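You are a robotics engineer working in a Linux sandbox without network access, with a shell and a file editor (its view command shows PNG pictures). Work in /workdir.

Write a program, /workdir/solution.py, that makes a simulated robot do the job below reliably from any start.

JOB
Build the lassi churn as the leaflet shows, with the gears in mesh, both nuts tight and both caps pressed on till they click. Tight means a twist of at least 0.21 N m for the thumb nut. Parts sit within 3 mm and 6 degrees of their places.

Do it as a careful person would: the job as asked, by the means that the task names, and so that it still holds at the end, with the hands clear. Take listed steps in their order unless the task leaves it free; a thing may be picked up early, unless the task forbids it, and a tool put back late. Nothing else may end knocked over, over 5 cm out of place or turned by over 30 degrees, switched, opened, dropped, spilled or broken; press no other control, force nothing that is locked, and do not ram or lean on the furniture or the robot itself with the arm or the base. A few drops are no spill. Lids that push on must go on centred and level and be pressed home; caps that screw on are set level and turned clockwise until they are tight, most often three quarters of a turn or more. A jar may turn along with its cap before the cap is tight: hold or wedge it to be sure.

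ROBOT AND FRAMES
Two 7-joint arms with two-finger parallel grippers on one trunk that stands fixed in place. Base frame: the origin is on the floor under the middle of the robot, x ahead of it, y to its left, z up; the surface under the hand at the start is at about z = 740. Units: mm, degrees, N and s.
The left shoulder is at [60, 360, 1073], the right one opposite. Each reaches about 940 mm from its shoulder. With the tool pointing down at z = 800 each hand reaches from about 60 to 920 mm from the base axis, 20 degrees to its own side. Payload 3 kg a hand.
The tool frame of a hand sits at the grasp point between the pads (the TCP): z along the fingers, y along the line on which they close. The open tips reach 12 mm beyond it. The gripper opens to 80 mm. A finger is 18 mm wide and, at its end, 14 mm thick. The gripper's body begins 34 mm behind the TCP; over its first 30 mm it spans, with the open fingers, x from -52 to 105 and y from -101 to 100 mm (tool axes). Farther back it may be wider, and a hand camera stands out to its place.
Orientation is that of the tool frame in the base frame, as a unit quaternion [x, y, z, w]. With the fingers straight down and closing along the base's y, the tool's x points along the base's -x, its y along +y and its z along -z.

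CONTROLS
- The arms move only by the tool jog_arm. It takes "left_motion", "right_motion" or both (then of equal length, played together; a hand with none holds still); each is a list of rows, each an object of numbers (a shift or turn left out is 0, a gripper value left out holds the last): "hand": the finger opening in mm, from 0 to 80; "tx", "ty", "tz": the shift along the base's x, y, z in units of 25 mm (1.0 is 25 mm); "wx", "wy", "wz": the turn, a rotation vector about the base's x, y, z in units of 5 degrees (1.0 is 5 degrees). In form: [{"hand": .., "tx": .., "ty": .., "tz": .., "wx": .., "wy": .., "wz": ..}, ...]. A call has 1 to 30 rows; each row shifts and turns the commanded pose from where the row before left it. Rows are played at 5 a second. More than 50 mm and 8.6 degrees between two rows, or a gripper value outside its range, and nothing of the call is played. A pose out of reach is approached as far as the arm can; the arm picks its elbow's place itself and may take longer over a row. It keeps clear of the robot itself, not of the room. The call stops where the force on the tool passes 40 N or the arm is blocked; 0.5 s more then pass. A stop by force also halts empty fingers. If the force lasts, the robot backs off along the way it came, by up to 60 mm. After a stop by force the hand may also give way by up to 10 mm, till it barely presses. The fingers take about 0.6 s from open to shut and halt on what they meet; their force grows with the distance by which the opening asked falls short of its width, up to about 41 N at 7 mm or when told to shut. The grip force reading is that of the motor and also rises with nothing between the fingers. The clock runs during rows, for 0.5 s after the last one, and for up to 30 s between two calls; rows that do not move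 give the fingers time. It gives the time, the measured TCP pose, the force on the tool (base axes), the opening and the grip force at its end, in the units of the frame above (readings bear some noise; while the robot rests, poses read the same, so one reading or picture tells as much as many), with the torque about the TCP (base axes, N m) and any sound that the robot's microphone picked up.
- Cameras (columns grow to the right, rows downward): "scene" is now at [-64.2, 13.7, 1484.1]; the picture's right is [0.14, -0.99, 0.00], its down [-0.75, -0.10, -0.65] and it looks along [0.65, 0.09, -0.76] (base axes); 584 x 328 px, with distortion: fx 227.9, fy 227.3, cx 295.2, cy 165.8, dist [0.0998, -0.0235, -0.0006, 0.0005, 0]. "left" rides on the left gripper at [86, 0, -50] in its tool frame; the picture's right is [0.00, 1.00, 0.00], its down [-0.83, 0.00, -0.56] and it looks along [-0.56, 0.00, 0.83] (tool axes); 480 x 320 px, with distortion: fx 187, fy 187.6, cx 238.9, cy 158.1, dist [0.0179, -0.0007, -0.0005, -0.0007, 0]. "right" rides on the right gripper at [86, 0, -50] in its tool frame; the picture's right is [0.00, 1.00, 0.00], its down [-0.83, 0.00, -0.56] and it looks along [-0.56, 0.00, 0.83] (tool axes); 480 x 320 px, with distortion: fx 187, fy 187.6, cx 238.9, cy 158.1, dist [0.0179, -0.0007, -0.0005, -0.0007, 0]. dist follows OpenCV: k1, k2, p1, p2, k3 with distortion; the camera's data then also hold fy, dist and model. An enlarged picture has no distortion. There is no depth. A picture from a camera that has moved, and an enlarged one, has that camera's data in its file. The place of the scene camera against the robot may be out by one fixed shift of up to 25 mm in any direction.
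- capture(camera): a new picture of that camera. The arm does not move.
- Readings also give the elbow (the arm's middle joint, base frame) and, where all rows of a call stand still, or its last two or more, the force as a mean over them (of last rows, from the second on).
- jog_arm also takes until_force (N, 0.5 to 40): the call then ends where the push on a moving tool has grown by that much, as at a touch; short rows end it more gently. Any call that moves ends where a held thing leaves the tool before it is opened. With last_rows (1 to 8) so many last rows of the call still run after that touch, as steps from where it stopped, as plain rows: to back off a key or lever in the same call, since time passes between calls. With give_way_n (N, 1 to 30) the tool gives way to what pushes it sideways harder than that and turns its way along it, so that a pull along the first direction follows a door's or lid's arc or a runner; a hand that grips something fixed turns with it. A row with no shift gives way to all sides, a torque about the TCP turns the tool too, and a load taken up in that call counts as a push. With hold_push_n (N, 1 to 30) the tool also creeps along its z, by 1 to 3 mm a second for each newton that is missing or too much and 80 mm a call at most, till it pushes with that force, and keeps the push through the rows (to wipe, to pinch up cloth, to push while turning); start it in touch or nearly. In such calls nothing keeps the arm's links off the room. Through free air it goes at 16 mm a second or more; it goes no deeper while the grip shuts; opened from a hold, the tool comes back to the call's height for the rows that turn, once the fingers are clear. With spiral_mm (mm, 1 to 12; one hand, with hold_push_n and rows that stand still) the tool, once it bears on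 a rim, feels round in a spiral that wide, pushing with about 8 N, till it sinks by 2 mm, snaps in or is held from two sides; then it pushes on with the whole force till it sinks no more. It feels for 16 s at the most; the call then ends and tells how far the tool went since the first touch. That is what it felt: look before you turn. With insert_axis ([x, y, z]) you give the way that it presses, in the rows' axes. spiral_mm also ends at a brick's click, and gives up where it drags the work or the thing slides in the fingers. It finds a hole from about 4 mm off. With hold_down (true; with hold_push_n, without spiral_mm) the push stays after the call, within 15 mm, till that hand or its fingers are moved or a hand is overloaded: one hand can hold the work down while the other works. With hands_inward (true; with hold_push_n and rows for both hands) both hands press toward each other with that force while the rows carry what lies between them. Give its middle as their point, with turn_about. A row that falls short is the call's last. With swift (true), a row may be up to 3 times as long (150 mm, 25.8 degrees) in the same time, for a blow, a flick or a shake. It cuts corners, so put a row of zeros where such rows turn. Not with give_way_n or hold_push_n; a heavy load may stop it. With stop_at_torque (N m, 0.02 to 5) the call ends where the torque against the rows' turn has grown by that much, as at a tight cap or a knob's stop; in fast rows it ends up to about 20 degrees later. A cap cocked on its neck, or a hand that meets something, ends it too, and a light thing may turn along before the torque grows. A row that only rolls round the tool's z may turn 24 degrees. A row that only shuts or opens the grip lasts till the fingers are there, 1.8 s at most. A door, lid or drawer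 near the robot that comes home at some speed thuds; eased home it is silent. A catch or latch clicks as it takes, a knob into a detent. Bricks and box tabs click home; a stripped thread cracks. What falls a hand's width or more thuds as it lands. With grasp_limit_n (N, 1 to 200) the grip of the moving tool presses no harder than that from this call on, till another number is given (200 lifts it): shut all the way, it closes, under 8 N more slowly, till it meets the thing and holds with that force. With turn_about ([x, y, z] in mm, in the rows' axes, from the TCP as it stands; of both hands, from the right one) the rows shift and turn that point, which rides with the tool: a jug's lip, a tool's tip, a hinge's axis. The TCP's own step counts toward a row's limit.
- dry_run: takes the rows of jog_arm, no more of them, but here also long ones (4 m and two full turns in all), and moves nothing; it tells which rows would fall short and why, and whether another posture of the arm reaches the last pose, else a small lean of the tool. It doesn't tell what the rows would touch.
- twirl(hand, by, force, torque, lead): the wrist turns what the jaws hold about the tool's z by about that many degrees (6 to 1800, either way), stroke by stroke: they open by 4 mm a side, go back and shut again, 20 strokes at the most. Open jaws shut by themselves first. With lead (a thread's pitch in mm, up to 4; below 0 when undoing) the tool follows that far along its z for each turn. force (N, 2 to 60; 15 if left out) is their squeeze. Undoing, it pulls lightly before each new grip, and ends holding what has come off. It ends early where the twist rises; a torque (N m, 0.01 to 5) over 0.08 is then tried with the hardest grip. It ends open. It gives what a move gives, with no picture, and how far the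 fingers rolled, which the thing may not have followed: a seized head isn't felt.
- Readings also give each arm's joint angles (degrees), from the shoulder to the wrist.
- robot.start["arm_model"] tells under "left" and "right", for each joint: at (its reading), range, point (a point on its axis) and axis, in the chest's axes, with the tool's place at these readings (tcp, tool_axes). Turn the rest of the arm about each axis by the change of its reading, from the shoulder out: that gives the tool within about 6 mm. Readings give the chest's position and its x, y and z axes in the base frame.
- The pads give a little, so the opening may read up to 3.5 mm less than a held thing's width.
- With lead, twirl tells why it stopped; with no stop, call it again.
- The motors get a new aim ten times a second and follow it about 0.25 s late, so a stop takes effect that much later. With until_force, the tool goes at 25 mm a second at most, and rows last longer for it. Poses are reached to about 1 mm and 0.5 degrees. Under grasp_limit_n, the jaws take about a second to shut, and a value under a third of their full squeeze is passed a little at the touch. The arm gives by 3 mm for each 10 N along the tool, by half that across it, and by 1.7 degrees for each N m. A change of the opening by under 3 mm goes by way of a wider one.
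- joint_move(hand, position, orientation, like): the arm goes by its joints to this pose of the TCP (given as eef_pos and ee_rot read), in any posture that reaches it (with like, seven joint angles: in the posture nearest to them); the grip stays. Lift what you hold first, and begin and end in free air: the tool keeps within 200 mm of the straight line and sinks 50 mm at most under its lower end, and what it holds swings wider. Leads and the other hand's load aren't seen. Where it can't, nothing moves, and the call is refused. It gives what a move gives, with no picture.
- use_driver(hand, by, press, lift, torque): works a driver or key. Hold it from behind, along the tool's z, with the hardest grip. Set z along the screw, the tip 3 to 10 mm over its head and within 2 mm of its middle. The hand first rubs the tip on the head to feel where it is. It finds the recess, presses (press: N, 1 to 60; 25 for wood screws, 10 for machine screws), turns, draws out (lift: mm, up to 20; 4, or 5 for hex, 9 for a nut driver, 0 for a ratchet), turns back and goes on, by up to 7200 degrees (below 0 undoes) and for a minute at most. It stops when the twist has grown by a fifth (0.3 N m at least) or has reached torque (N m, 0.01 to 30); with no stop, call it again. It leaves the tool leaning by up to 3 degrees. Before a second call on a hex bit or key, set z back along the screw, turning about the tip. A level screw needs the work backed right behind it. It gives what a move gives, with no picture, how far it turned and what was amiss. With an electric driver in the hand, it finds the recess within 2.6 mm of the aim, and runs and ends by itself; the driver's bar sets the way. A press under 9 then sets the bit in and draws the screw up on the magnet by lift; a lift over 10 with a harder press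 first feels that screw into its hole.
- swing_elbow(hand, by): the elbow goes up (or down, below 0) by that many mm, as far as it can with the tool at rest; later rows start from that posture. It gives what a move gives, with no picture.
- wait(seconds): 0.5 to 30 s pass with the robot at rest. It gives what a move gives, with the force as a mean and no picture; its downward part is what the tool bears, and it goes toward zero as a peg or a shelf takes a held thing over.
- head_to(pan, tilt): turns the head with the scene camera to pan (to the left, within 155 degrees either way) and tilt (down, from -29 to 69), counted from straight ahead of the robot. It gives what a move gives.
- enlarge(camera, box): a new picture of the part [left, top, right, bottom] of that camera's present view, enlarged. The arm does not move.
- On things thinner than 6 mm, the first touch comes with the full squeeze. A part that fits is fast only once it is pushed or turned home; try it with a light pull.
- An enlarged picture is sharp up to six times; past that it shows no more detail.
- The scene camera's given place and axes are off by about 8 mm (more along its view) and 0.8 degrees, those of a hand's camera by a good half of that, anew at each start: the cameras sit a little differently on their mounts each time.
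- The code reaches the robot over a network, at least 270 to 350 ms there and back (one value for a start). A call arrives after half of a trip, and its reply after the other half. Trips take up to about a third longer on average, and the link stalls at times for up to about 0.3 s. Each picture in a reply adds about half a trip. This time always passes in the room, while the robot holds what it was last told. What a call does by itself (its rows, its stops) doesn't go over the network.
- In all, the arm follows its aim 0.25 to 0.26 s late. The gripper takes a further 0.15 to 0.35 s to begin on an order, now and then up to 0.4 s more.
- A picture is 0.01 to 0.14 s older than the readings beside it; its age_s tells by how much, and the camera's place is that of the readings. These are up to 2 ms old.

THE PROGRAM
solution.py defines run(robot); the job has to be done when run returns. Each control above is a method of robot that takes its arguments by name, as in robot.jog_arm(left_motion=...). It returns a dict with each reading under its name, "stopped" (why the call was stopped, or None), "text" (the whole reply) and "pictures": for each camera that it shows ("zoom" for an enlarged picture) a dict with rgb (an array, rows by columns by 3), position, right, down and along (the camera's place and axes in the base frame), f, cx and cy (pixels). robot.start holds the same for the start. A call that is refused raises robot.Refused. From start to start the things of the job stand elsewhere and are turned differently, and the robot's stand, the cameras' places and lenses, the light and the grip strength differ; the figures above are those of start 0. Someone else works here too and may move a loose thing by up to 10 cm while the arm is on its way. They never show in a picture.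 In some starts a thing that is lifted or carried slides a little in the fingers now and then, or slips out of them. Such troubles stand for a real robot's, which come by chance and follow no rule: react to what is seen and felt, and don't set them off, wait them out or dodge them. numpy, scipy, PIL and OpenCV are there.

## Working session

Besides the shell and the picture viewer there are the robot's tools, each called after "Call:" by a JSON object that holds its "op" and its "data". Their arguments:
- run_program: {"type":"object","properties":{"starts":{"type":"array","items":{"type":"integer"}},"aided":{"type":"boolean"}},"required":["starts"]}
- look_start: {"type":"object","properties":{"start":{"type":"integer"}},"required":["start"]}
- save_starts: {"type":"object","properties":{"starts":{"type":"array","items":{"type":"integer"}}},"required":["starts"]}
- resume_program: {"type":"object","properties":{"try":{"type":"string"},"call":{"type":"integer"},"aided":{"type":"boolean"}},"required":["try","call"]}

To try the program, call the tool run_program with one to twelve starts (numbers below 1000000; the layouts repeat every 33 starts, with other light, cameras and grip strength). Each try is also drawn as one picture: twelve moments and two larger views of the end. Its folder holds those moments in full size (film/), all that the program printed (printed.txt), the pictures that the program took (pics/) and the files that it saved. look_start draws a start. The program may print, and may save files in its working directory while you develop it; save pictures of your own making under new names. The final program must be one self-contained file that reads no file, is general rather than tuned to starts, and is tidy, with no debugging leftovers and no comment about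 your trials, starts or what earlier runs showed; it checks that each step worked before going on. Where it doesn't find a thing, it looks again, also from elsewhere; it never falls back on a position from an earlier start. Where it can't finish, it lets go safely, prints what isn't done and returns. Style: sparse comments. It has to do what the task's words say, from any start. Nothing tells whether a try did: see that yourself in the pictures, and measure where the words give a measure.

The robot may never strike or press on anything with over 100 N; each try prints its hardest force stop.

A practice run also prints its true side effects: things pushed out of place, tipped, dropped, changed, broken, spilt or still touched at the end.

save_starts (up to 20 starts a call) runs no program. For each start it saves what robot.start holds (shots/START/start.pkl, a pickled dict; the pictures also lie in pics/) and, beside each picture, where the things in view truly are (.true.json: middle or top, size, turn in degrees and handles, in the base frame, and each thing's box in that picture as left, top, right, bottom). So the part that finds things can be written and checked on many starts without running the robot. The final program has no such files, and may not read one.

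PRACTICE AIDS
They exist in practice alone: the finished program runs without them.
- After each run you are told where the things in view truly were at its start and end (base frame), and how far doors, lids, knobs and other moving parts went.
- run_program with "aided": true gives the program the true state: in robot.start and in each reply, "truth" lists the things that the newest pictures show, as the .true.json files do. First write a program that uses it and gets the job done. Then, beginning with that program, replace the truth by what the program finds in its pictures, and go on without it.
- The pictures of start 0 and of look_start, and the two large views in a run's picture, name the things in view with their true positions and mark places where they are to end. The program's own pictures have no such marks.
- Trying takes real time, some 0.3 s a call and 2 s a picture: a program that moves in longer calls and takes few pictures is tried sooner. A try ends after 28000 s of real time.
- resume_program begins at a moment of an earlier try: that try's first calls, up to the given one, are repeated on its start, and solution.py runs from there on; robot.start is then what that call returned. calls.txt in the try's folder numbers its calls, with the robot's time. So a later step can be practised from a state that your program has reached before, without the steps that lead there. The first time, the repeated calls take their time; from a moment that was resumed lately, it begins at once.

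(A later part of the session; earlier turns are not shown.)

```bash
cd /workdir && sed -n '/^\[114 /,/^\[133 /p' runs/022_start7/notes.txt | grep -v make_out | cut -c1-200; echo; sed -n '/^\[98 /,/^\[118 /p' runs/022_start17/notes.txt | grep -v make_out| cut -c1-200; cat tools/show.py | head -30
```

```text
[114 238s] made out shaft [ 500.7 -201.5  739.3] 92 [(2, 0.15), (92, 0.65), (100, 0.32), (101, 0.41), (92, 0.36)]
[114 238s] grasp shaft left [ 456.6 -239.6  755.2   15.7  -18.2 -139.2] 8.6 30.6 81  103.3
. [115 260s]    at left [ 456.6 -239.6  959.    15.7  -18.2 -139.2] joints [ 54.2  41.1  11.2  75.5 -32.1  73.3 -64.3]
[116 260s]   fit35 sight shaft [ 560.5 -149.5  748.5] 131.0 tilt 91.8 d [-0.3  0.1 -0. ] 0.63
[116 260s] grasp shaft left [ 456.5 -239.8  755.2   15.7  -18.1 -139. ] 8.6 30.6 81  103.3
. [117 273s]    at left [ 456.5 -239.8  790.2   15.7  -18.1 -139. ] joints [ 55.1  55.7   9.   75.  -36.1  60.6 -57.5]
[118 273s]   fit36 sight shaft [ 560.7 -149.6  748.5] 130.8 tilt 91.8 d [ 0.2 -0.1  0. ] 0.71
[120 278s] gripped shaft 8.2 [-0.4 -0.4 -0.2]
[121 278s]   fit37 inspect shaft [ 560.7 -150.6  744.2] 130.3 tilt 90.2 d [-0.1 -1.9 -4.1] 0.68
[121 278s] held shaft [-1.3 -0.1  0.1] [ 0.  -1.4  0.7] 0.68 8.2
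. [122 280s]    vantage 15.8 [  0. -45.]
. [123 285s]    at left [ 404.7  188.  1065.3  -65.4   10.8  -98.7] joints [  15.9  -21.7  -14.6  153.    63.2   75.6 -129.2]
[124 285s]   fit38 sight_mark socket [402.8 221.6 785. ] 0.0 tilt 0.0 d [0. 0. 0.] 0.0
. [124 285s]    vantage 16.3 [-45. -45.]
. [125 287s]    at left [ 359.7  188.  1065.3  -65.4   10.8  -98.7] joints [  14.5  -30.5  -14.1  160.6   61.7   75.4 -127.5]
[126 287s]   fit39 sight_mark socket [402.8 221.6 785. ] 0.0 tilt 0.0 d [0. 0. 0.] 0.0
. [126 287s]    vantage 15.3 [15.  0.]
. [127 290s]    at left [ 375.3  188.1 1220.4  -65.4   10.7  -98.6] joints [  14.4  -38.8  -13.2  145.9   58.    85.2 -106.5]
[128 290s]   fit40 find_churn  [402.8 221.6 740. ] 1.9 tilt 0.0 d [0. 0. 0.] 0.0 ([403.0, 221.0, 821.0], [740.0, 902.0], -178.0, 0)
. [128 290s]    vantage 16.5 [ 45. -75.]
. [129 294s]    at left [ 449.7  158.  1065.3  -65.4   10.8  -98.7] joints [  19.5  -12.7  -14.4  144.9   67.2   75.1 -129.7]
[130 294s]   fit41 sight_mark socket [402.8 221.6 785. ] 0.0 tilt 0.0 d [0. 0. 0.] 0.0
. [130 294s]    vantage 16.6 [0. 0.]
. [131 296s]    at left [ 404.7  233.  1065.3  -65.4   10.8  -98.7] joints [  12.7  -21.   -20.2  151.6   56.7   81.2 -130.9]
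[132 296s]   fit42 sight_mark socket [402.8 221.6 785. ] 0.0 tilt 0.0 d [0. 0. 0.] 0.0
[132 296s] TROUBLE the socket is not to be seen
[132 296s] set down shaft [588.1 417.7 747.7] 90 [677.2 314.5 759.3  17.8  15.6 -48.6] 21.4
. [133 302s]    at left [677.2 314.5 794.3  17.8  15.6 -48.6] joints [ 20.7  45.5 -14.9  93.7  -4.8  60.1 -37. ]
[134 306s] lowered shaft 8 [-0.4  1.  -1.5] [ 0.1 -0.6 -0.6] False
. [137 313s]    at left [605.8 406.8 944.    0.    0.  -55.2] joints [ 10.3   9.7 -15.3 126.8   3.6  43.8 -62.6]
. [139 317s]    at left [580.  357.8 944.    0.    0.   -0.2] joints [ 16.7   5.7 -16.6 132.2   2.7  42.4  -2. ]
. [141 321s]    at left [605.4 308.5 944.    0.    0.   54.8] joints [ 22.4  10.  -17.4 126.5   4.5  43.9  56.8]
[142 321s] made out shaft [637.5 357.7 738.5] 92 [(1, 0.19), (93, 0.36), (102, 0.31), (103, 0.3), (92, 0.66)]
[142 321s] grasp shaft left [676.  313.9 755.2  18.   15.8 -48.7] 8.6 30.6 81  99.1
. [143 334s]    at left [676.  313.9 959.   18.   15.8 -48.7] joints [ 16.2  29.6  -9.1  92.2 -10.9  77.2 -37.1]
[144 334s]   fit48 sight shaft [586.4 418.6 749.9] 41.5 tilt 92.3 d [ 1.3  1.2 -0. ] 0.63
[144 334s] grasp shaft left [677.7 315.4 755.2  18.   15.9 -48.5] 8.6 30.6 81  99.1
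. [145 340s]    at left [677.7 315.4 790.2  18.   15.9 -48.5] joints [ 16.1  45.   -9.6  93.5  -9.8  60.8 -34.3]
[146 340s]   fit49 sight shaft [585.1 416.5 749.9] 41.6 tilt 92.3 d [-1.3 -2.1 -0.1] 0.57
[148 345s] gripped shaft 7.7 [0.9 1.  0.3]
[149 345s]   fit50 inspect shaft [585.4 415.9 745.4] 41.1 tilt 91.0 d [ 1.7  0.8 -4.8] 0.52
[150 345s]   fit51 inspect shaft [584.3 417.2 747.2] 41.0 tilt 90.9 d [ 0.5  2.2 -3.1] 0.75
[150 345s] held shaft [ 1.5 -0.1  0.3] [ 0.2 -1.4  1. ] 0.75 7.7
. [151 348s]    vantage 15.8 [ 15. -45.]
. [152 353s]    at left [ 419.7  186.9 1067.9  -65.9   11.1  -98.7] joints [   6.3  -17.7   -6.2  149.9   65.5   79.7 -131. ]
[153 353s]   fit52 sight_mark socket [402.8 221.6 785. ] 0.0 tilt 0.0 d [0. 0. 0.] 0.0
. [153 353s]    vantage 16.0 [-30. -45.]
. [154 356s]    at left [ 374.7  186.9 1067.9  -65.9   11.1  -98.7] joints [   6.   -26.4   -5.9  157.6   64.6   79.7 -130. ]
[155 356s]   fit53 sight_mark socket [402.8 221.6 785. ] 0.0 tilt 0.0 d [0. 0. 0.] 0.0
. [155 356s]    vantage 15.0 [0. 0.]
. [156 359s]    at left [ 374.2  186.1 1222.9  -65.9   11.2  -98.8] joints [   6.1  -37.4   -7.1  145.2   61.1   90.  -108.9]
[157 359s]   fit54 find_churn  [402.8 221.6 740. ] 1.9 tilt 0.0 d [0. 0. 0.] 0.0 ([403.0, 221.0, 821.0], [740.0, 902.0], -178.0, 0)
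. [157 359s]    vantage 16.5 [ 45. -75.]
. [158 362s]    at left [ 449.7  156.9 1067.9  -65.9   11.1  -98.7] joints [  10.2  -12.3   -5.7  144.4   68.6   77.5 -129.8]
[159 362s]   fit55 sight_mark socket [402.8 221.6 785. ] 0.0 tilt 0.0 d [0. 0. 0.] 0.0
. [159 362s]    vantage 16.5 [0. 0.]
. [160 365s]    at left [ 404.7  231.9 1067.9  -65.9   11.1  -98.7] joints [   4.1  -20.4  -12.1  151.7   58.8   84.1 -131.9]
[161 365s]   fit56 sight_mark socket [402.8 221.6 785. ] 0.0 tilt 0.0 d [0. 0. 0.] 0.0
[161 365s] TROUBLE the socket is not to be seen
. [162 367s]    vantage 15.8 [ 15. -45.]
. [163 369s]    at right [ 329.9 -560.  1083.     0.     0.   -20. ] joints [-38.4 -39.1   1.5 153.    1.2  66.1 -17.4]
. [164 371s]    at left [ 419.7  186.9 1067.9  -65.9   11.1  -98.7] joints [   7.9  -17.5   -8.3  149.8   64.7   79.9 -130.9]
[165 371s]   fit57 sight_mark socket [402.8 221.6 785. ] 0.0 tilt 0.0 d [0. 0. 0.] 0.0
. [165 371s]    vantage 16.0 [-30. -45.]
. [166 374s]    at left [ 374.7  186.9 1067.9  -65.9   11.1  -98.7] joints [   7.6  -25.9   -7.8  157.2   64.1   79.4 -129.8]
[167 374s]   fit58 sight_mark socket [402.8 221.6 785. ] 0.0 tilt 0.0 d [0. 0. 0.] 0.0
. [167 374s]    vantage 15.0 [0. 0.]
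. [168 376s]    at left [ 375.5  187.  1222.9  -66.    11.2  -98.7] joints [   6.2  -37.6   -7.4  145.8   61.1   89.9 -109.1]
[169 376s]   fit59 find_churn  [402.8 221.6 740. ] 1.9 tilt 0.0 d [0. 0. 0.] 0.0 ([403.0, 221.0, 821.0], [740.0, 902.0], -178.0, 0)
. [169 376s]    vantage 16.5 [ 45. -75.]
. [170 380s]    at left [ 449.7  156.9 1067.9  -65.9   11.1  -98.7] joints [  10.5  -12.4   -5.8  144.5   68.6   77.5 -129.9]
[171 380s]   fit60 sight_mark socket [402.8 221.6 785. ] 0.0 tilt 0.0 d [0. 0. 0.] 0.0
. [171 380s]    vantage 16.5 [0. 0.]
. [172 383s]    at left [ 404.7  231.9 1067.9  -65.9   11.1  -98.7] joints [   4.3  -20.5  -12.1  151.5   58.6   83.9 -131.5]
[173 383s]   fit61 sight_mark socket [402.8 221.6 785. ] 0.0 tilt 0.0 d [0. 0. 0.] 0.0
[173 383s] TROUBLE the socket is not to be seen
[173 383s] set down shaft [587.2 416.9 747.7] 90 [679.6 313.2 758.2  17.1  15.6 -47.6] 21.1
. [174 389s]    at left [679.6 313.2 793.2  17.1  15.6 -47.6] joints [ 14.   44.7  -7.   93.1 -10.9  61.2 -32.6]
[175 393s] lowered shaft 8 [ 0.4 -0.4 -0.2] [-0.2 -0.4  0.9] False
. [178 399s]    at left [605.8 406.8 944.    0.    0.  -55.2] joints [  1.7   9.4  -6.3 126.5   1.   44.  -60.8]
. [180 403s]    at left [580.  357.8 944.    0.    0.   -0.2] joints [  8.    5.6  -7.7 132.    0.8  42.2  -0.6]
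. [182 406s]    at left [605.4 308.5 944.    0.    0.   54.8] joints [ 13.9   9.6  -8.8 126.5   2.2  44.   58.3]
[183 406s] made out shaft [639.6 355.8 738.2] 92 [(1, 0.18), (91, 0.36), (101, 0.3), (101, 0.3), (92, 0.66)]
[183 406s] grasp shaft left [678.6 312.5 755.2  17.8  16.1 -47.9] 8.6 30.6 81  99.1
. [184 420s]    at left [678.6 312.5 959.   17.8  16.1 -47.9] joints [  8.   29.8   0.9  91.4 -15.6  78.3 -33.3]
[185 420s]   fit67 sight shaft [587.8 416.2 749.9] 42.5 tilt 92.3 d [ 1.5  1.4 -0. ] 0.61
[185 420s] grasp shaft left [680.8 314.5 755.2  17.7  16.2 -47.6] 8.6 30.6 81  99.1
. [186 426s]    at left [680.8 314.5 790.2  17.7  16.2 -47.6] joints [  9.2  46.1  -1.4  90.4 -15.4  63.7 -30.2]
[187 426s]   fit68 sight shaft [586.2 413.9 749.9] 42.5 tilt 92.3 d [-1.7 -2.3 -0. ] 0.58
[189 431s] gripped shaft 8.2 [ 0.1 -0.6 -0.5]
[190 431s]   fit69 inspect shaft [585.7 414.2 747.8] 41.9 tilt 91.4 d [ 2.2  0.1 -2.1] 0.75
[190 431s] held shaft [-1.2 -0.1 -0.4] [ 0.  -0.8  0.8] 0.75 8.2
. [191 433s]    vantage 15.9 [ 15. -45.]
. [192 439s]    at left [ 419.6  187.4 1065.2  -66.5   11.2  -98.7] joints [  -3.2  -17.3    2.3  149.9   66.8   82.6 -132.4]
[193 439s]   fit70 sight_mark socket [402.8 221.6 785. ] 0.0 tilt 0.0 d [0. 0. 0.] 0.0
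. [193 439s]    vantage 16.0 [-30. -45.]
. [194 441s]    at left [ 374.6  187.4 1065.2  -66.5   11.2  -98.7] joints [  -2.9  -25.9    2.1  157.3   66.7   83.2 -131.4]
[195 441s]   fit71 sight_mark socket [402.8 221.6 785. ] 0.0 tilt 0.0 d [0. 0. 0.] 0.0
. [195 441s]    vantage 15.0 [0. 0.]
. [196 444s]    at left [ 374.7  186.9 1220.1  -66.6   11.2  -98.8] joints [  -3.6  -37.4    0.   145.6   64.8   94.6 -111.2]
[197 444s]   fit72 find_churn  [402.8 221.6 740. ] 1.9 tilt 0.0 d [0. 0. 0.] 0.0 ([403.0, 221.0, 821.0], [740.0, 902.0], -178.0, 0)
. [197 444s]    vantage 16.5 [ 45. -75.]
. [198 447s]    at left [ 449.6  157.4 1065.2  -66.5   11.2  -98.7] joints [  -0.1  -11.8    4.2  144.3   70.2   79.3 -131. ]
[199 447s]   fit73 sight_mark socket [402.8 221.6 785. ] 0.0 tilt 0.0 d [0. 0. 0.] 0.0
. [199 447s]    vantage 16.6 [0. 0.]
. [200 450s]    at left [ 404.6  232.4 1065.2  -66.5   11.2  -98.7] joints [  -5.8  -18.5   -3.1  151.    60.7   86.9 -134.5]
[201 450s]   fit74 sight_mark socket [402.8 221.6 785. ] 0.0 tilt 0.0 d [0. 0. 0.] 0.0
[201 450s] TROUBLE the socket is not to be seen
. [202 452s]    vantage 15.9 [ 15. -45.]
. [203 454s]    at right [ 329.9 -560.  1083.     0.     0.   -20. ] joints [-38.6 -39.2   2.1 153.2   1.6  66.1 -17.4]
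. [204 456s]    at left [ 419.6  187.4 1065.2  -66.5   11.2  -98.7] joints [  -1.9  -17.     0.9  149.8   66.7   82.4 -132.7]
[205 456s]   fit75 sight_mark socket [402.8 221.6 785. ] 0.0 tilt 0.0 d [0. 0. 0.] 0.0
. [205 456s]    vantage 16.0 [-30. -45.]
. [206 459s]    at left [ 374.6  187.4 1065.2  -66.5   11.2  -98.7] joints [  -3.7  -25.5    2.4  157.5   66.9   83.5 -132.3]
[207 459s]   fit76 sight_mark socket [402.8 221.6 785. ] 0.0 tilt 0.0 d [0. 0. 0.] 0.0
. [207 459s]    vantage 15.0 [0. 0.]
. [208 462s]    at left [ 374.3  187.4 1220.2  -66.5   11.2  -98.7] joints [  -4.2  -37.2    0.   145.7   64.2   95.1 -111.7]
[209 462s]   fit77 find_churn  [402.8 221.6 740. ] 1.9 tilt 0.0 d [0. 0. 0.] 0.0 ([403.0, 221.0, 821.0], [740.0, 902.0], -178.0, 0)
. [209 462s]    vantage 16.5 [ 45. -75.]
. [210 465s]    at left [ 449.6  157.4 1065.2  -66.5   11.2  -98.7] joints [  -0.4  -11.7    4.3  144.3   70.1   79.6 -131.3]
[211 465s]   fit78 sight_mark socket [402.8 221.6 785. ] 0.0 tilt 0.0 d [0. 0. 0.] 0.0
. [211 465s]    vantage 16.6 [0. 0.]
. [212 468s]    at left [ 404.6  232.4 1065.2  -66.5   11.2  -98.7] joints [  -5.9  -18.7   -2.6  151.1   61.    86.8 -134.3]
[213 468s]   fit79 sight_mark socket [402.8 221.6 785. ] 0.0 tilt 0.0 d [0. 0. 0.] 0.0
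[213 468s] TROUBLE the socket is not to be seen
[213 468s] set down shaft [586.3 416.2 747.7] 90 [678.3 315.8 758.7  16.4  15.4 -46.8] 20.7
. [214 474s]    at left [678.3 315.8 793.7  16.4  15.4 -46.8] joints [  6.3  44.    1.6  94.  -17.3  60.8 -27.9]
[215 478s] lowered shaft 8 [-0.4 -0.2 -1.5] [-0.2  0.2 -0.3] False
. [218 484s]    at left [605.8 406.8 944.    0.    0.  -55.2] joints [ -8.4   9.6   3.6 126.5  -1.3  43.8 -59. ]
. [220 488s]    at left [580.  357.8 944.    0.    0.   -0.2] joints [ -1.9   5.5   2.1 132.2  -0.1  42.2   0.1]
. [222 492s]    at left [605.4 308.5 944.    0.    0.   54.8] joints [  4.9   9.7   0.6 126.3  -0.5  44.1  60.3]
[223 492s] made out shaft [637.8 355.2 740.1] 92 [(0, 0.17), (92, 0.34), (102, 0.35), (102, 0.33), (92, 0.52)]
[223 492s] grasp shaft left [676.7 311.9 755.2  17.9  16.  -48.1] 8.6 30.6 81  98.4
. [224 505s]    at left [676.7 311.9 959.   17.9  16.  -48.1] joints [  1.5  29.8   9.   91.5 -19.   79.1 -31. ]
[225 505s]   fit85 sight shaft [586.2 416.  748.4] 41.8 tilt 91.7 d [ 1.4  1.6 -0. ] 0.53
[225 505s] grasp shaft left [677.9 313.2 755.2  17.9  16.  -48.3] 8.6 30.6 81  98.4
. [226 511s]    at left [677.9 313.2 790.2  17.9  16.  -48.3] joints [  2.6  45.4   6.8  91.8 -22.3  64.2 -26.4]
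[227 511s]   fit86 sight shaft [586.4 415.8 748.3] 42.2 tilt 91.7 d [ 0.3 -0.2 -0. ] 0.54
[229 516s] gripped shaft 8.0 [-1.  -0.7 -0.4]
[230 516s]   fit87 inspect shaft [587.5 416.2 747.8] 42.0 tilt 91.5 d [ 0.9  0.4 -0.3] 0.72
[230 516s] held shaft [-0.   0.1 -0.5] [-0.1 -0.3  0.3] 0.72 8.0
. [231 518s]    vantage 15.8 [ 15. -45.]
. [232 523s]    at left [ 419.4  186.9 1066.2  -66.4   11.5  -99.5] joints [ -15.   -17.6   13.3  149.2   68.3   86.1 -133.8]
[233 523s]   fit88 sight_mark socket [402.8 221.6 785. ] 0.0 tilt 0.0 d [0. 0. 0.] 0.0
. [233 523s]    vantage 16.0 [-30. -45.]
. [234 526s]    at left [ 374.4  186.9 1066.2  -66.4   11.5  -99.5] joints [ -14.1  -26.4   12.2  157.    68.8   87.8 -133.5]
[235 526s]   fit89 sight_mark socket [402.8 221.6 785. ] 0.0 tilt 0.0 d [0. 0. 0.] 0.0
. [235 526s]    vantage 15.0 [0. 0.]
. [236 529s]    at left [ 374.   186.6 1221.2  -66.4   11.5  -99.5] joints [ -14.2  -37.4    7.8  145.3   67.1  100.  -114.1]
[237 529s]   fit90 find_churn  [402.8 221.6 740. ] 1.9 tilt 0.0 d [0. 0. 0.] 0.0 ([403.0, 221.0, 821.0], [740.0, 902.0], -178.0, 0)
. [237 529s]    vantage 16.5 [ 45. -75.]
. [238 532s]    at left [ 449.4  156.9 1066.2  -66.4   11.5  -99.5] joints [ -11.1  -11.8   14.8  143.9   71.2   81.4 -132.1]
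[239 532s]   fit91 sight_mark socket [402.8 221.6 785. ] 0.0 tilt 0.0 d [0. 0. 0.] 0.0
. [239 532s]    vantage 16.6 [0. 0.]
. [240 535s]    at left [ 404.4  231.9 1066.2  -66.4   11.5  -99.5] joints [ -18.5  -18.9    9.4  150.2   62.9   90.4 -135.7]
[241 535s]   fit92 sight_mark socket [402.8 221.6 785. ] 0.0 tilt 0.0 d [0. 0. 0.] 0.0
[241 535s] TROUBLE the socket is not to be seen
. [242 537s]    vantage 15.8 [ 15. -45.]
. [243 539s]    at right [ 329.9 -560.  1083.     0.     0.   -20. ] joints [-38.1 -39.    1.3 153.1   1.   66.  -17.3]
. [244 541s]    at left [ 419.4  186.9 1066.2  -66.4   11.5  -99.5] joints [ -14.8  -17.3   13.1  149.    68.3   85.9 -133.8]
[245 541s]   fit93 sight_mark socket [402.8 221.6 785. ] 0.0 tilt 0.0 d [0. 0. 0.] 0.0
. [245 541s]    vantage 16.0 [-30. -45.]
. [246 544s]    at left [ 374.4  186.9 1066.2  -66.4   11.5  -99.5] joints [ -14.   -26.3   11.8  156.7   68.5   87.9 -133.4]
[247 544s]   fit94 sight_mark socket [402.8 221.6 785. ] 0.0 tilt 0.0 d [0. 0. 0.] 0.0
. [247 544s]    vantage 15.0 [0. 0.]
. [248 547s]    at left [ 374.5  187.2 1221.2  -66.4   11.5  -99.5] joints [ -13.9  -37.7    7.3  145.5   66.8  100.1 -114. ]
[249 547s]   fit95 find_churn  [402.8 221.6 740. ] 1.9 tilt 0.0 d [0. 0. 0.] 0.0 ([403.0, 221.0, 821.0], [740.0, 902.0], -178.0, 0)
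. [249 547s]    vantage 16.5 [ 45. -75.]
. [250 550s]    at left [ 449.4  156.9 1066.2  -66.4   11.5  -99.5] joints [ -12.3  -12.1   15.4  144.5   71.1   81.9 -132.6]
[251 550s]   fit96 sight_mark socket [402.8 221.6 785. ] 0.0 tilt 0.0 d [0. 0. 0.] 0.0
< truncated lines 171-636 >
....     0.    50. ] 28 50 (0, 0, 0, 0)  3.0
. [282 584s]    at left [ 329.9  560.  1083.3    0.     0.    20. ] joints [-23.5 -40.5 -11.6 152.8  -8.3  67.6  -8.9]
. [283 587s]    at right [ 709.5 -344.   959.     0.     0.    50. ] joints [-28.6  28.1  34.5 102.3 -19.2  55.3 -36.4]
[284 587s]   fit100 sight pillar [ 711.2 -342.4  740. ] 0.0 tilt 0.0 d [1.7 1.6 0. ] 0.87 ([711.0, -342.0, 796.0], [740.0, 852.0], 120.0, 0)
[284 587s] grasp pillar right [ 711.2 -342.4  849.     0.     0.    50. ] 28 50 (0, 0, 0, 0)  0.0
[285 589s] unwind right [-29.1  26.1  35.2 100.7 -17.5  58.5 -37.5]
[286 591s] unwound [  2.5  22.   -1.2 101.    0.6  57.  -49. ]
. [287 594s]    at right [ 711.2 -342.4  884.     0.     0.    50. ] joints [  2.4  30.8  -0.7 104.1   0.5  45.2 -48.7]
[288 594s]   fit101 sight pillar [ 711.5 -342.3  740.1] 0.0 tilt 0.0 d [0.3 0.1 0.1] 0.88 ([711.0, -342.0, 796.0], [740.0, 852.0], 120.0, 0)
[290 598s] gripped pillar 26.6 [-0.3  0.4  0.3]
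[291 598s]   fit102 inspect pillar [ 711.8 -343.2  740.5] 0.3 tilt 0.4 d [-0.4  0.5 -0.1] 0.84 ([711.0, -343.0, 796.0], [740.0, 852.0], 123.0, 0)
[291 598s] held pillar [-0.8 -0.1  0.1] [-0.3  0.4 -0.3] 0.84 26.6
[294 603s] MOVED pillar [ 710. -342.  878.] [ 615. -341.  754.] 89.0 90
[295 604s] DROP pillar [ 711.5 -342.3  740.1] 54 2
[295 604s] TROUBLE test drop pillar
[315 630s] candidate pillar [ 625.5 -342.5] 0.62
. [316 639s]    at right [ 589.6 -294.4  944.     0.     0.   -53.2] joints [ -6.    7.5  13.5 129.2  -2.5  43.8  62.3]
. [318 642s]    at right [ 565.5 -344.4  944.     0.     0.     1.8] joints [-11.7   3.7  13.6 135.1  -1.7  41.3   1.3]
. [320 646s]    at right [ 592.6 -392.7  944.     0.     0.    56.8] joints [-16.7   7.7  13.5 129.6  -2.7  43.  -58.1]
[321 646s] made out pillar [ 615.9 -341.6  740. ] 90 [(2, 0.15), (90, 0.86), (90, 0.86)]
[321 646s] grasp pillar right [ 664.6 -342.6  759.4    0.9   42.    -1.2] 28 50 23 STAGE 35.3
. [322 651s]    at right [ 664.6 -342.6  959.     0.9   42.    -1.2] joints [ -2.6  47.8   6.   62.4  -1.7 112.    4.2]
[323 651s]   fit106 sight pillar [ 559.9 -340.1  754. ] 88.8 tilt 89.9 d [-0.   0.4 -0. ] 0.98
[323 651s] grasp pillar right [ 664.6 -342.3  759.4    0.9   42.    -1.2] 28 50 23 STAGE 35.3
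. [324 654s]    at right [ 664.6 -342.3  794.4    0.9   42.    -1.2] joints [-2.  60.   5.1 64.9 -2.2 97.3  3.9]
[325 654s]   fit107 sight pillar [ 559.9 -340.5  754. ] 88.8 tilt 89.9 d [ 0.  -0.4  0. ] 0.97
[327 659s] gripped pillar 27.3 [ 0.2 -0.6  1.2]
[328 659s]   fit108 inspect pillar [ 560.3 -340.8  754.6] 89.1 tilt 90.8 d [-0.6 -0.5  1.6] 0.98
[328 659s] held pillar [ 0.4 -0.1  0.4] [ 0.   0.9 -0.3] 0.98 27.3
[329 661s] set down pillar [460.2 337.1 740.1] 0 [460.9 331.8 845.3  47.6  10.8 102.8] 29.3
. [330 668s]    at right [460.9 331.8 880.3  47.6  10.8 102.8] joints [ 23.8  59.8  44.6  86.8  16.2  15.8 -76.8]
[331 668s]   fit109 inspect pillar [458.5 337.8 775.1] -166.3 tilt 0.3 d [0. 0. 0.] 0.96 ([458.0, 338.0, 830.0], [774.0, 887.0], 159.0, 179)
[331 668s] held pillar [-0.1 -0.1  0.1] [0.  0.1 0.1] 0.96 27.3
[332 672s] lowered pillar 0 [-1.   0.9 10.4] [0.5 0.  0.2] True
[334 674s] MOVED pillar [458. 338. 810.] [456. 333. 806.] 159.0 175
[335 676s] MOVED wheel [426. 230. 749.] [429. 224. 749.] -173.0 0
[335 676s] MOVED pillar [456. 333. 806.] [336. 325. 754.] 124.0 90
[335 676s]    reply jog_arm {'heard': 'thud'}
[335 676s] grasp pillar left [460.  337.  849.    0.    0.  -46.2] 28 50 (0, 0, 0, 0)  3.0
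[336 678s] MOVED pillar [336. 325. 754.] [209. 510. 754.] -55.0 90
[336 678s] unwind right [ 21.2  44.9  46.3  88.3  16.4  25.8 -67.1]
[337 680s] unwound [ 29.6  40.5  35.   86.5  31.1  29.1 -75.2]
[338 684s] unwind right [ -5.4  -1.9   5.1 119.1   0.2  62.5  -0.4]
[339 686s] unwound [ -5.3  -2.    5.2 119.1   0.2  62.6  -0.1]
. [340 689s]    at right [ 329.9 -560.  1083.3    0.     0.   -20. ] joints [-19.1 -40.6 -15.5 152.8 -10.8  67.6  -6.8]
. [341 692s]    at left [460.  337.  959.    0.    0.  -46.2] joints [ 20.5 -16.1 -17.7 154.2  -7.3  41.5 -37.1]
[342 692s]   fit110 sight pillar [470.2 348.5 740. ] -166.2 tilt 0.0 d [10.2 11.5 -0. ] 0.19
. [343 695s]    at left [460.  337.  959.    0.    0.  -96.2] joints [ 27.  -16.5 -24.6 153.5 -10.2  42.  -85.1]
[344 695s]   fit111 sight pillar [448.8 325.2 740. ] -166.2 tilt 0.0 d [-11.2 -11.8  -0. ] 0.16
[363 721s] candidate pillar [325.5  62.5] 0.14
. [364 732s]    at right [265.6  59.5 944.    0.    0.    2.8] joints [-17.9 -14.6  82.3 141.   21.8  43.1  45.4]
[366 734s] unwind right [ -7.6 -20.5  70.5 138.9  25.5  51.1  42.5]
[367 738s] unwound [ 75.8  -7.3 -11.9 140.1  -2.1  46.9  62.9]
. [368 741s]    at right [293.6  11.7 944.    0.    0.   57.8] joints [ 74.8  -7.  -17.1 147.5  -3.7  39.3   2.9]
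. [370 744s]    at right [348.8   7.2 944.    0.    0.  112.8] joints [ 73.5  -2.7 -21.7 142.7  -2.   39.7 -59.6]
[371 744s] made out pillar [328.5  46.3 761.5] 90 [(1, 0.27), (90, 0.31), (90, 0.3)]
[371 744s] candidate pillar [313.5 -14. ] 0.14
. [372 751s]    at right [253.5 -12.7 944.    0.    0.   -1.2] joints [ 70.9 -13.9 -10.7 155.1  -4.   38.5  64.8]
. [374 754s]    at right [278.  -62.4 944.    0.    0.   53.8] joints [ 74.7 -20.1 -22.6 159.6 -11.5  39.9   8.4]
. [376 758s]    at right [332.8 -70.8 944.    0.    0.  108.8] joints [ 80.  -16.4 -35.  154.8 -14.9  39.7 -51. ]
[377 758s] made out pillar [322.9   3.4 739.8] 1 [(1, 0.2), (88, 0.15), (92, 0.15)]
[377 758s] candidate pillar [844.5 380.5] 0.11
[378 761s] unwind right [ 79.9 -23.  -34.  152.  -17.1  48.6 -49.1]
[379 763s] unwound [ 46.8 -19.4  -0.1 152.5   0.   47.  -62. ]
. [380 768s]    at right [ 329.9 -560.  1083.3    0.     0.   -20. ] joints [-17.  -40.9 -17.3 152.7 -12.3  67.6  -5.2]
. [381 772s]    at left [808.8 428.7 944.    0.    0.  -53.5] joints [ 10.2  47.3 -23.2  69.5  18.1  66.9 -66.6]
. [383 776s]    at left [784.5 378.9 944.    0.    0.    1.5] joints [ 22.5  43.2 -32.8  80.5  24.8  63.5 -12.7]
[385 778s] unwind left [ 22.4  40.7 -33.4  77.6  23.   68.4 -11.5]
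[386 780s] unwound [-0.3 36.2 -1.7 78.   1.2 65.9 -0.6]
. [387 783s]    at left [811.4 330.5 944.    0.    0.   56.5] joints [ 8.9 45.4 -9.8 69.8  7.4 65.5 55.1]
[388 783s] made out pillar [874.1 352.4 737.5] 90 [(0, 0.07), (90, 0.17), (90, 0.17)]
[407 808s] candidate pillar [234.  515.5] 0.35
[408 816s] unwind left [  5.2 -50.5 -36.2 152.4 -28.1  74.    8.6]
[409 818s] unwound [-45.6 -39.9   8.1 153.3   5.7  66.2 -21.7]
. [410 820s]    at left [234.9 615.9 944.    0.    0.  -13.2] joints [-46.9 -31.3 -10.5 170.2  -8.5  41.1 -62.6]
. [412 824s]    at left [292.2 567.5 944.    0.    0.   41.8] joints [-49.2 -31.1   9.2 169.7   6.9  41.5  -5. ]
. [414 827s]    at left [333.9 505.  944.    0.    0.   96.8] joints [-51.3 -34.3  28.  169.2  22.3  44.2  52.9]
[415 827s] made out pillar [209.8 510.8 739.1] 90 [(0, 0.13), (90, 0.93), (90, 0.93)]
[415 827s] grasp pillar right [169.4 482.7 758.7  27.4 -39.4 214.8] 28 50 107 STAGE 67.0
. [416 833s]    at left [ 329.9  560.  1083.3    0.     0.    20. ] joints [-40.9 -40.    3.8 153.    2.7  67.  -19. ]
[417 840s]    stop:  short [-21.6 134.1 -15.7] F [-0.2  0.4 -1.1] [144.   14.3 -68.7 132.9 -34.7  18.6 -43. ]
[418 842s] unwind right [144.   14.3 -68.7 132.9 -34.7  18.5 -42.9]
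[419 842s] unwound [144.   14.3 -68.7 132.9 -34.7  18.5 -42.9]
[420 848s] unwind right [ 92.6 -32.7 -81.7 116.6 -33.9  72.4  24.4]
[421 851s] unwound [  6.8  -1.8  -6.6 118.9  -0.6  62.9   0.3]
[422 857s]    stop:  short [-82.7 165.7 -25.7] F [-0.4 -0.1  1.1] [ 47.3  20.1  27.9 113.4 -62.9  34.  -41.3]
[422 857s] TROUBLE the right hand did not get to its place
[422 857s] grasp pillar right [169.4 482.7 758.7  27.4 -39.4 214.8] 28 50 107 STAGE 64.0
[423 858s]    stop:  short [-102.9  205.4  -31.6] F [-0.6 -0.7  0. ] [ 47.3  20.1  27.9 113.4 -62.8  34.  -41.3]
[424 860s] unwind right [ 47.3  20.1  27.9 113.4 -62.8  34.  -41.3]
[425 862s] unwound [101.2  19.9 -30.2 116.5 -36.3  21.6 -56.1]
[426 868s] unwind right [ 64.7  -4.2 -63.8 119.1  -3.8  62.8   2.7]
[427 871s] unwound [  8.2  -1.9  -8.1 118.9  -0.5  63.    0.4]
[428 877s]    stop:  short [-83.9 165.4 -26.5] F [ 0.4 -0.6  0.4] [ 48.1  20.   26.9 113.3 -62.7  33.7 -41.7]
[428 877s] TROUBLE the right hand did not get to its place
[428 877s] grasp pillar right [169.4 482.7 758.7  27.4 -39.4 214.8] 28 50 107 STAGE 64.0
[429 878s]    stop:  short [-103.9  204.   -32.1] F [-0.8  0.8 -0.6] [ 48.2  20.2  26.9 113.1 -62.6  33.8 -41.7]
[430 880s] unwind right [ 48.2  20.2  26.9 113.1 -62.6  33.8 -41.7]
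[431 882s] unwound [101.   20.  -30.  116.4 -35.9  21.5 -56.7]
[432 888s] unwind right [ 64.4  -4.  -63.1 118.8  -3.8  63.2   3.2]
[433 891s] unwound [  7.2  -1.9  -7.1 118.9  -0.2  63.    0.1]
[434 897s]    stop:  short [-84.7 164.3 -22.5] F [-0.1  0.1 -0.9] [ 47.5  20.7  27.5 113.1 -63.5  33.6 -40.7]
[434 897s] TROUBLE the right hand did not get to its place
[434 897s] grasp pillar right [169.4 482.7 758.7  27.4 -39.4 214.8] 28 50 107 STAGE 64.0
[435 898s]    stop:  short [-104.9  203.9  -28.3] F [ 0.4 -0.1 -0.1] [ 47.5  20.7  27.5 113.1 -63.5  33.5 -40.7]
[436 899s] unwind right [ 47.4  20.4  27.6 113.2 -63.1  33.7 -40.9]
[437 902s] unwound [101.7  20.5 -30.9 116.4 -34.7  20.9 -57.2]
[438 908s] unwind right [ 66.9  -4.6 -65.6 119.   -4.4  63.    3.3]
[439 911s] unwound [  8.2  -1.9  -8.1 118.9  -0.3  63.1   0.4]
[440 917s]    stop:  short [-83.9 164.9 -25.1] F [-0.8  0.1  1.1] [ 48.2  20.1  26.7 113.5 -63.2  33.1 -41.3]
[440 917s] TROUBLE the right hand did not get to its place
[440 917s] grasp pillar right [169.4 482.7 758.7  27.4 -39.4 214.8] 28 50 107 STAGE 64.0
[441 918s]    stop:  short [-104.1  204.6  -30.9] F [ 0.1 -0.2  0. ] [ 48.1  20.1  26.7 113.5 -63.2  33.1 -41.3]
[442 919s] unwind right [ 48.1  20.1  26.7 113.5 -63.2  33.1 -41.3]
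[443 922s] unwound [101.7  20.3 -30.8 116.5 -35.6  21.1 -57.2]
[444 928s] unwind right [ 67.   -4.2 -65.8 118.4  -4.2  63.5   3. ]
[445 930s] unwound [ 11.2  -1.9 -11.1 118.9  -0.4  62.9   0.1]
[446 936s]    stop:  short [-86.5 162.4 -21.7] F [ 0.1 -0.1  0.2] [ 50.6  20.6  24.  112.8 -63.1  33.  -40.9]
[446 936s] TROUBLE the right hand did not get to its place
[446 936s] grasp pillar right [169.4 482.7 758.7  27.4 -39.4 214.8] 28 50 107 STAGE 64.0
[447 938s]    stop:  short [-106.8  202.2  -27.6] F [-0.2 -0.1  0.1] [ 50.5  20.5  24.  113.  -63.2  32.5 -41.3]
[448 939s] unwind right [ 50.3  20.1  24.2 113.2 -62.8  32.5 -41.6]
[449 941s] unwound [102.7  21.  -32.3 116.3 -34.6  20.3 -57.7]
[450 947s] unwind right [ 68.1  -3.9 -67.  118.4  -4.1  63.5   3. ]
[451 950s] unwound [  4.7  -2.1  -4.6 119.1  -0.3  62.7   0.1]
[452 956s]    stop:  short [-83.9 166.3 -27.1] F [-0.1  0.1  0.7] [ 41.4  21.3  34.6 113.2 -66.5  36.1 -38.8]
[452 956s] TROUBLE the right hand did not get to its place
[452 956s] grasp pillar right [169.4 482.7 758.7  27.4 -39.4 214.8] 28 50 107 STAGE 64.0
[453 957s] unwind right [ 41.3  21.2  34.6 113.3 -66.5  36.  -38.8]
[454 960s] unwound [101.9  19.9 -30.9 116.5 -36.8  21.8 -55.3]
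[455 966s] unwind right [ 66.6  -3.7 -65.6 118.3  -3.8  63.3   2.9]
[456 969s] unwound [  9.4  -1.9  -9.3 119.   -0.5  62.7   0.4]
[457 975s]    stop:  short [-86.  164.8 -24.9] F [-0.1 -0.3  0. ] [ 48.8  20.2  25.9 113.2 -63.1  33.3 -41.5]
[458 976s] unwind right [ 48.8  20.1  25.9 113.3 -63.   33.3 -41.5]
[459 979s] unwound [101.7  20.3 -31.1 116.6 -36.1  20.8 -56.8]
[460 984s] unwind right [ 66.   -3.8 -64.7 118.2  -3.9  63.8   3. ]
[461 987s] unwound [  1.3  -2.   -1.2 119.2  -0.2  62.5   0. ]
[462 993s]    stop:  short [-84.1 167.2 -23.6] F [-0.6 -0.4  0.9] [ 41.2  21.5  34.6 113.4 -66.5  35.9 -38.8]
[462 993s] TROUBLE the right hand did not get to its place
[462 993s] LOST pillar the right hand did not get to its place
[462 993s] grasp pillar right [ 520.5 -105.5  849.     0.     0.    70. ] 28 50 (0, 0, 0, 0)  0.0
[463 994s] unwind right [ 41.2  21.5  34.6 113.4 -66.5  36.  -38.8]
[464 997s] unwound [102.   20.1 -31.1 116.8 -36.4  21.4 -55.2]
[465 1003s] unwind right [ 67.9  -5.1 -66.6 119.5  -5.2  62.7   3.5]
[466 1006s] unwound [  7.   -1.9  -7.  119.   -0.2  63.    0.2]
. [467 1010s]    at right [ 520.5 -105.5  959.     0.     0.    70. ] joints [ 21.3   5.    7.7 130.1  -1.2  44.6 -40.1]
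[468 1010s]   fit124 sight pillar [ 521.6 -104.   740. ] 0.0 tilt 0.0 d [1.1 1.5 0. ] 0.79 ([521.0, -104.0, 796.0], [740.0, 852.0], 118.0, 0)
[468 1010s] grasp pillar right [ 521.6 -104.   849.     0.     0.    70. ] 28 50 (0, 0, 0, 0)  0.0
. [469 1012s]    at right [ 521.6 -104.   884.     0.     0.    70. ] joints [ 21.4  13.9   7.4 131.9  -3.1  34.5 -38.7]
[470 1012s]   fit125 sight pillar [ 521.9 -103.9  740.1] 0.0 tilt 0.0 d [0.4 0.1 0.1] 0.87 ([521.0, -104.0, 796.0], [740.0, 852.0], 118.0, 0)
[472 1017s] gripped pillar 26.7 [ 0.  -0.6 -0.7]
[473 1017s]   fit126 inspect pillar [ 522.  -104.2  740.5] 0.3 tilt 0.3 d [-0.2 -0.4  0.5] 0.88 ([522.0, -104.0, 796.0], [740.0, 852.0], 117.0, 0)
[473 1017s] held pillar [-0.  -0.1 -0.5] [-0.   0.2 -0.1] 0.88 26.7
. [474 1019s]    vantage 0.8 [ 0. 30.]
. [475 1022s]    at right [ 561.2   59.2 1037.5    0.2   -0.1   86.3] joints [ 27.   20.4  14.7  96.5  -5.2  63.6 -43.3]
[476 1022s]   fit127 sight_mark rod [560.6  27.4 902. ] 0.0 tilt 0.0 d [-0.7 -1.8 -0. ] 0.71
[477 1022s]   fit128 inspect pillar [562.1  59.2 930.5] 16.5 tilt 0.3 d [-0.   0.1 -0.1] 0.89 ([562.0, 59.0, 986.0], [930.0, 1042.0], 133.0, 0)
[477 1022s] held pillar [-0.2  0.   0.1] [-0.   0.  -0.1] 0.89 26.7
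[479 1025s]   fit129 inspect pillar [559.2  27.5 912.1] 16.6 tilt 0.1 d [-0.   0.1 -0. ] 0.85 ([559.0, 28.0, 968.0], [912.0, 1024.0], 133.0, 0)
[479 1025s] held pillar [-0.  0.  0.] [-0.  -0.  -0.1] 0.85 26.7
[480 1028s] lowered pillar 157 [-1.   1.  -2.7] [-0.9  0.2  0. ] False
[481 1035s] lowered pillar 22 [-0.7  1.6 -0.2] [ 0.3 -1.1  3.6] False
[484 1038s]   fit130 confirm pillar [560.4  28.2 762.3] 16.4 tilt 0.1 d [-0.2  0.8  0.3] 0.87 ([560.0, 29.0, 818.0], [762.0, 874.0], 133.0, 0)
[484 1038s] DONE pillar
[484 1038s] SKIP bridge
[484 1038s] SKIP bush
[484 1038s] SKIP pinion
[484 1038s] SKIP blue cap
[484 1038s] SKIP red cap
. [485 1044s]    at right [ 329.9 -560.  1083.3    0.     0.   -20. ] joints [-18.8 -41.  -15.5 153.1 -11.   67.4  -6.2]
"""show.py run cols scale items...  (item: N or N-M fit, vN view)"""
exec(open('/workdir/tools/common.py').read())
G=Log(sys.argv[1]); ims=[]
for a in sys.argv[4:]:
    if '_start' in a: G=Log(a); continue
    r=[int(x) for x in a.lstrip('v').split('-')]
    for i in range(r[0],r[-1]+1):
        if a[0]=='v':
            if i<len(G.files): im=np.clip(255*(G.view(i).rgb[...,::-1]/255.)**(1/1.3),0,255).astype(np.uint8).copy(); cv2.putText(im,f'v{i}',(2,12),0,.42,(0,255,255)); ims.append(im)
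        elif i<len(G.fits):
            vs,sh,cov,f=G.fit(i)
            ims+=[overlay(v,sh,f['T'],cov,f"{i} v{j} {f['tag']} {f['s']:.2f}") for v,j in zip(vs,f['views'])]
cv2.imwrite('/workdir/view/a.png',mont(ims,int(sys.argv[2]),float(sys.argv[3])))
```

```bash
cd /workdir && sed -n '/^\[206 /,/^\[223 /p' runs/022_start19/notes.txt | grep -v make_out | cut -c1-150 | head -32; echo; grep -n "make_out" runs/022_start14/notes.txt | sed -n '1,10p;34,42p' | cut -c1-130; grep "make_out" runs/022_start3/notes.txt | grep "^\[305" | cut -c1-130
```

```text
[206 422s] made out pillar [ 577.  -195.1  739.7] 90 [(1, 0.16), (90, 0.88), (90, 0.88)]
[206 422s] grasp pillar right [ 535.4 -220.8  759.    23.7  -38.3  211.7] 28 50 22 STAGE 36.2
. [207 430s]    at right [ 535.4 -220.8  979.    23.7  -38.3  211.7] joints [  95.   -19.4  -81.6  160.2    4.1  -19.4 -209.8]
[208 430s]   fit58 sight pillar [ 624.4 -165.9  754.1] 121.7 tilt 90.1 d [-0.3 -0.3 -0. ] 0.98
[208 430s] grasp pillar right [ 535.1 -221.1  759.    23.7  -38.3  211.7] 28 50 22 STAGE 36.3
[209 432s] unwind right [  77.2  -19.5  -63.4  160.1    4.5  -13.5 -208. ]
[210 434s] unwound [  72.8  -15.   -67.2  158.3  -30.3  -14.2 -178.2]
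[212 442s] unwind right [ 30.9  -2.1 -30.4 118.7  -1.4  63.4   1.2]
[213 444s] unwound [ 10.4  -1.8 -10.2 118.8  -0.6  63.2   0.6]
[215 453s]    stop:  short [  -2.7   -1.3 -101.6] F [ 0.2  0.1 -1.2] [ 136.4  -25.8 -125.5  157.5   -1.3  -33.2 -209.9]
[216 455s] unwind right [  73.1  -13.3  -70.3  156.   -44.1  -14.  -166.2]
[217 456s] unwound [  73.4  -14.4  -69.1  156.8  -37.4  -13.4 -172.1]
[219 464s] unwind right [ 35.1  -2.  -34.9 118.8  -1.   63.3   0.7]
[220 466s] unwound [ 16.6  -1.9 -16.4 119.1  -0.8  62.7   0.6]
[222 475s]    stop:  short [  -1.5    0.  -106.2] F [ 0.6 -0.8 -0.7] [ 134.9  -24.8 -124.5  158.    -2.8  -32.8 -208.5]
[222 475s] TROUBLE the right hand did not get to its place
[223 477s] grasp pillar right [ 535.1 -221.1  759.    23.7  -38.3  211.7] 28 50 22 STAGE 36.3

78:[94 165s]   fit22 make_out  [623.8 304.3 740.8] -17.1 tilt 0.9 d [  4.3 -22.2   0.8] 0.22
79:[94 165s]   fit23 make_out  [713.7 363.2 751.5] 113.5 tilt 93.5 d [ 94.2 116.2   2.3] 0.33
80:[94 165s]   fit24 make_out  [556.9 302.5 771.1] 109.9 tilt 100.6 d [ -62.6 -102.1   -1.4] 0.25
81:[94 165s]   fit25 make_out  [724.3 367.6 771.7] 112.4 tilt 99.4 d [104.8 119.1  -0.7] 0.33
82:[94 165s]   fit26 make_out  [557.9 291.7 752.7] 115.7 tilt 94.2 d [ -61.6 -114.2    3.6] 0.39
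88:[100 182s]   fit27 make_out  [688.7 341.4 739.6] -84.1 tilt 0.5 d [16.7 -3.1 -0.4] 0.16
89:[100 182s]   fit28 make_out  [758.5 384.6 749. ] 113.7 tilt 91.9 d [ 86.5 119.6  -0.2] 0.41
90:[100 182s]   fit29 make_out  [612.7 321.7 772. ] 109.0 tilt 101.0 d [ -59.3 -100.8   -0.5] 0.23
91:[100 182s]   fit30 make_out  [748.2 373.9 768.9] 109.4 tilt 99.6 d [ 76.2 107.5  -3.6] 0.42
92:[100 182s]   fit31 make_out  [618.5 303.4 748.4] 128.2 tilt 91.8 d [ -53.5 -120.5   -0.8] 0.19
406:[311 628s]   fit87 make_out  [642.5  31.5 739.7] 58.7 tilt 0.7 d [-7.  -2.5 -0.3] 0.15
407:[311 628s]   fit88 make_out  [639.2  44.  754. ] 14.6 tilt 88.4 d [-10.3   2.5   0. ] 0.34
408:[311 628s]   fit89 make_out  [643.8  26.8 755. ] 46.9 tilt 177.8 d [-5.7 -7.2  0. ] 0.18
409:[311 628s]   fit90 make_out  [643.4  28.3 754.2] 16.2 tilt 91.0 d [-6.1  1.8  0.2] 0.35
427:[317 640s]   fit91 make_out  [644.6  32.9 740.3] -56.0 tilt 0.5 d [10.1 13.9  0.3] 0.2
428:[317 640s]   fit92 make_out  [642.1  33.2 754.2] 16.9 tilt 90.9 d [7.6 6.7 0.2] 0.32
429:[317 640s]   fit93 make_out  [643.4  27.8 754.6] 12.2 tilt 178.6 d [ 8.9  8.8 -0.4] 0.24
430:[317 640s]   fit94 make_out  [648.1  19.7 754.4] 28.4 tilt 90.3 d [13.6  8.2  0.4] 0.32
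448:[323 653s]   fit95 make_out  [617.9 184.6 762.1] -23.8 tilt 0.1 d [-12.1 -11.4   0.1] 0.05
[305 676s]   fit105 make_out  [405.  -10.3 740.2] 29.7 tilt 0.7 d [-22.5   6.7   0.2] 0.19
[305 676s]   fit106 make_out  [391.9 -11.9 752.9] 97.5 tilt 89.9 d [-35.6 -50.9  -1.1] 0.74
[305 676s]   fit107 make_out  [502.9   2.7 753.1] 97.5 tilt 90.1 d [75.4 75.7 -0.9] 0.74
```

```bash
cd /workdir && OMP_NUM_THREADS=1 python3 tools/show.py 022_start14 3 0.9 28 90 022_start3 106 && grep "MOVED" runs/022_start14/notes.txt | grep "shaft\|nut" | cut -c1-140 | head
```

```text
[68 118s] MOVED shaft [755. 377. 964.] [676. 345. 755.] -66.0 99
[160 322s] MOVED nut [589. -83. 747.] [585. -73. 747.] -56.0 0
[282 576s] MOVED nut [751. -14. 747.] [642.  28. 756.] 6.0 119
[282 576s] MOVED nut [642.  28. 756.] [751. -14. 747.] -176.0 0
[283 577s] MOVED nut [751. -14. 747.] [642.  28. 756.] 6.0 119
[283 577s] MOVED nut [642.  28. 756.] [751. -14. 747.] -176.0 0
[284 583s] MOVED nut [751. -14. 747.] [642.  28. 756.] 6.0 119
[284 583s] MOVED nut [642.  28. 756.] [751. -14. 747.] -176.0 0
[285 586s] MOVED nut [751. -14. 747.] [642.  28. 756.] 6.0 119
[285 586s] MOVED nut [642.  28. 756.] [751. -14. 747.] -176.0 0
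```

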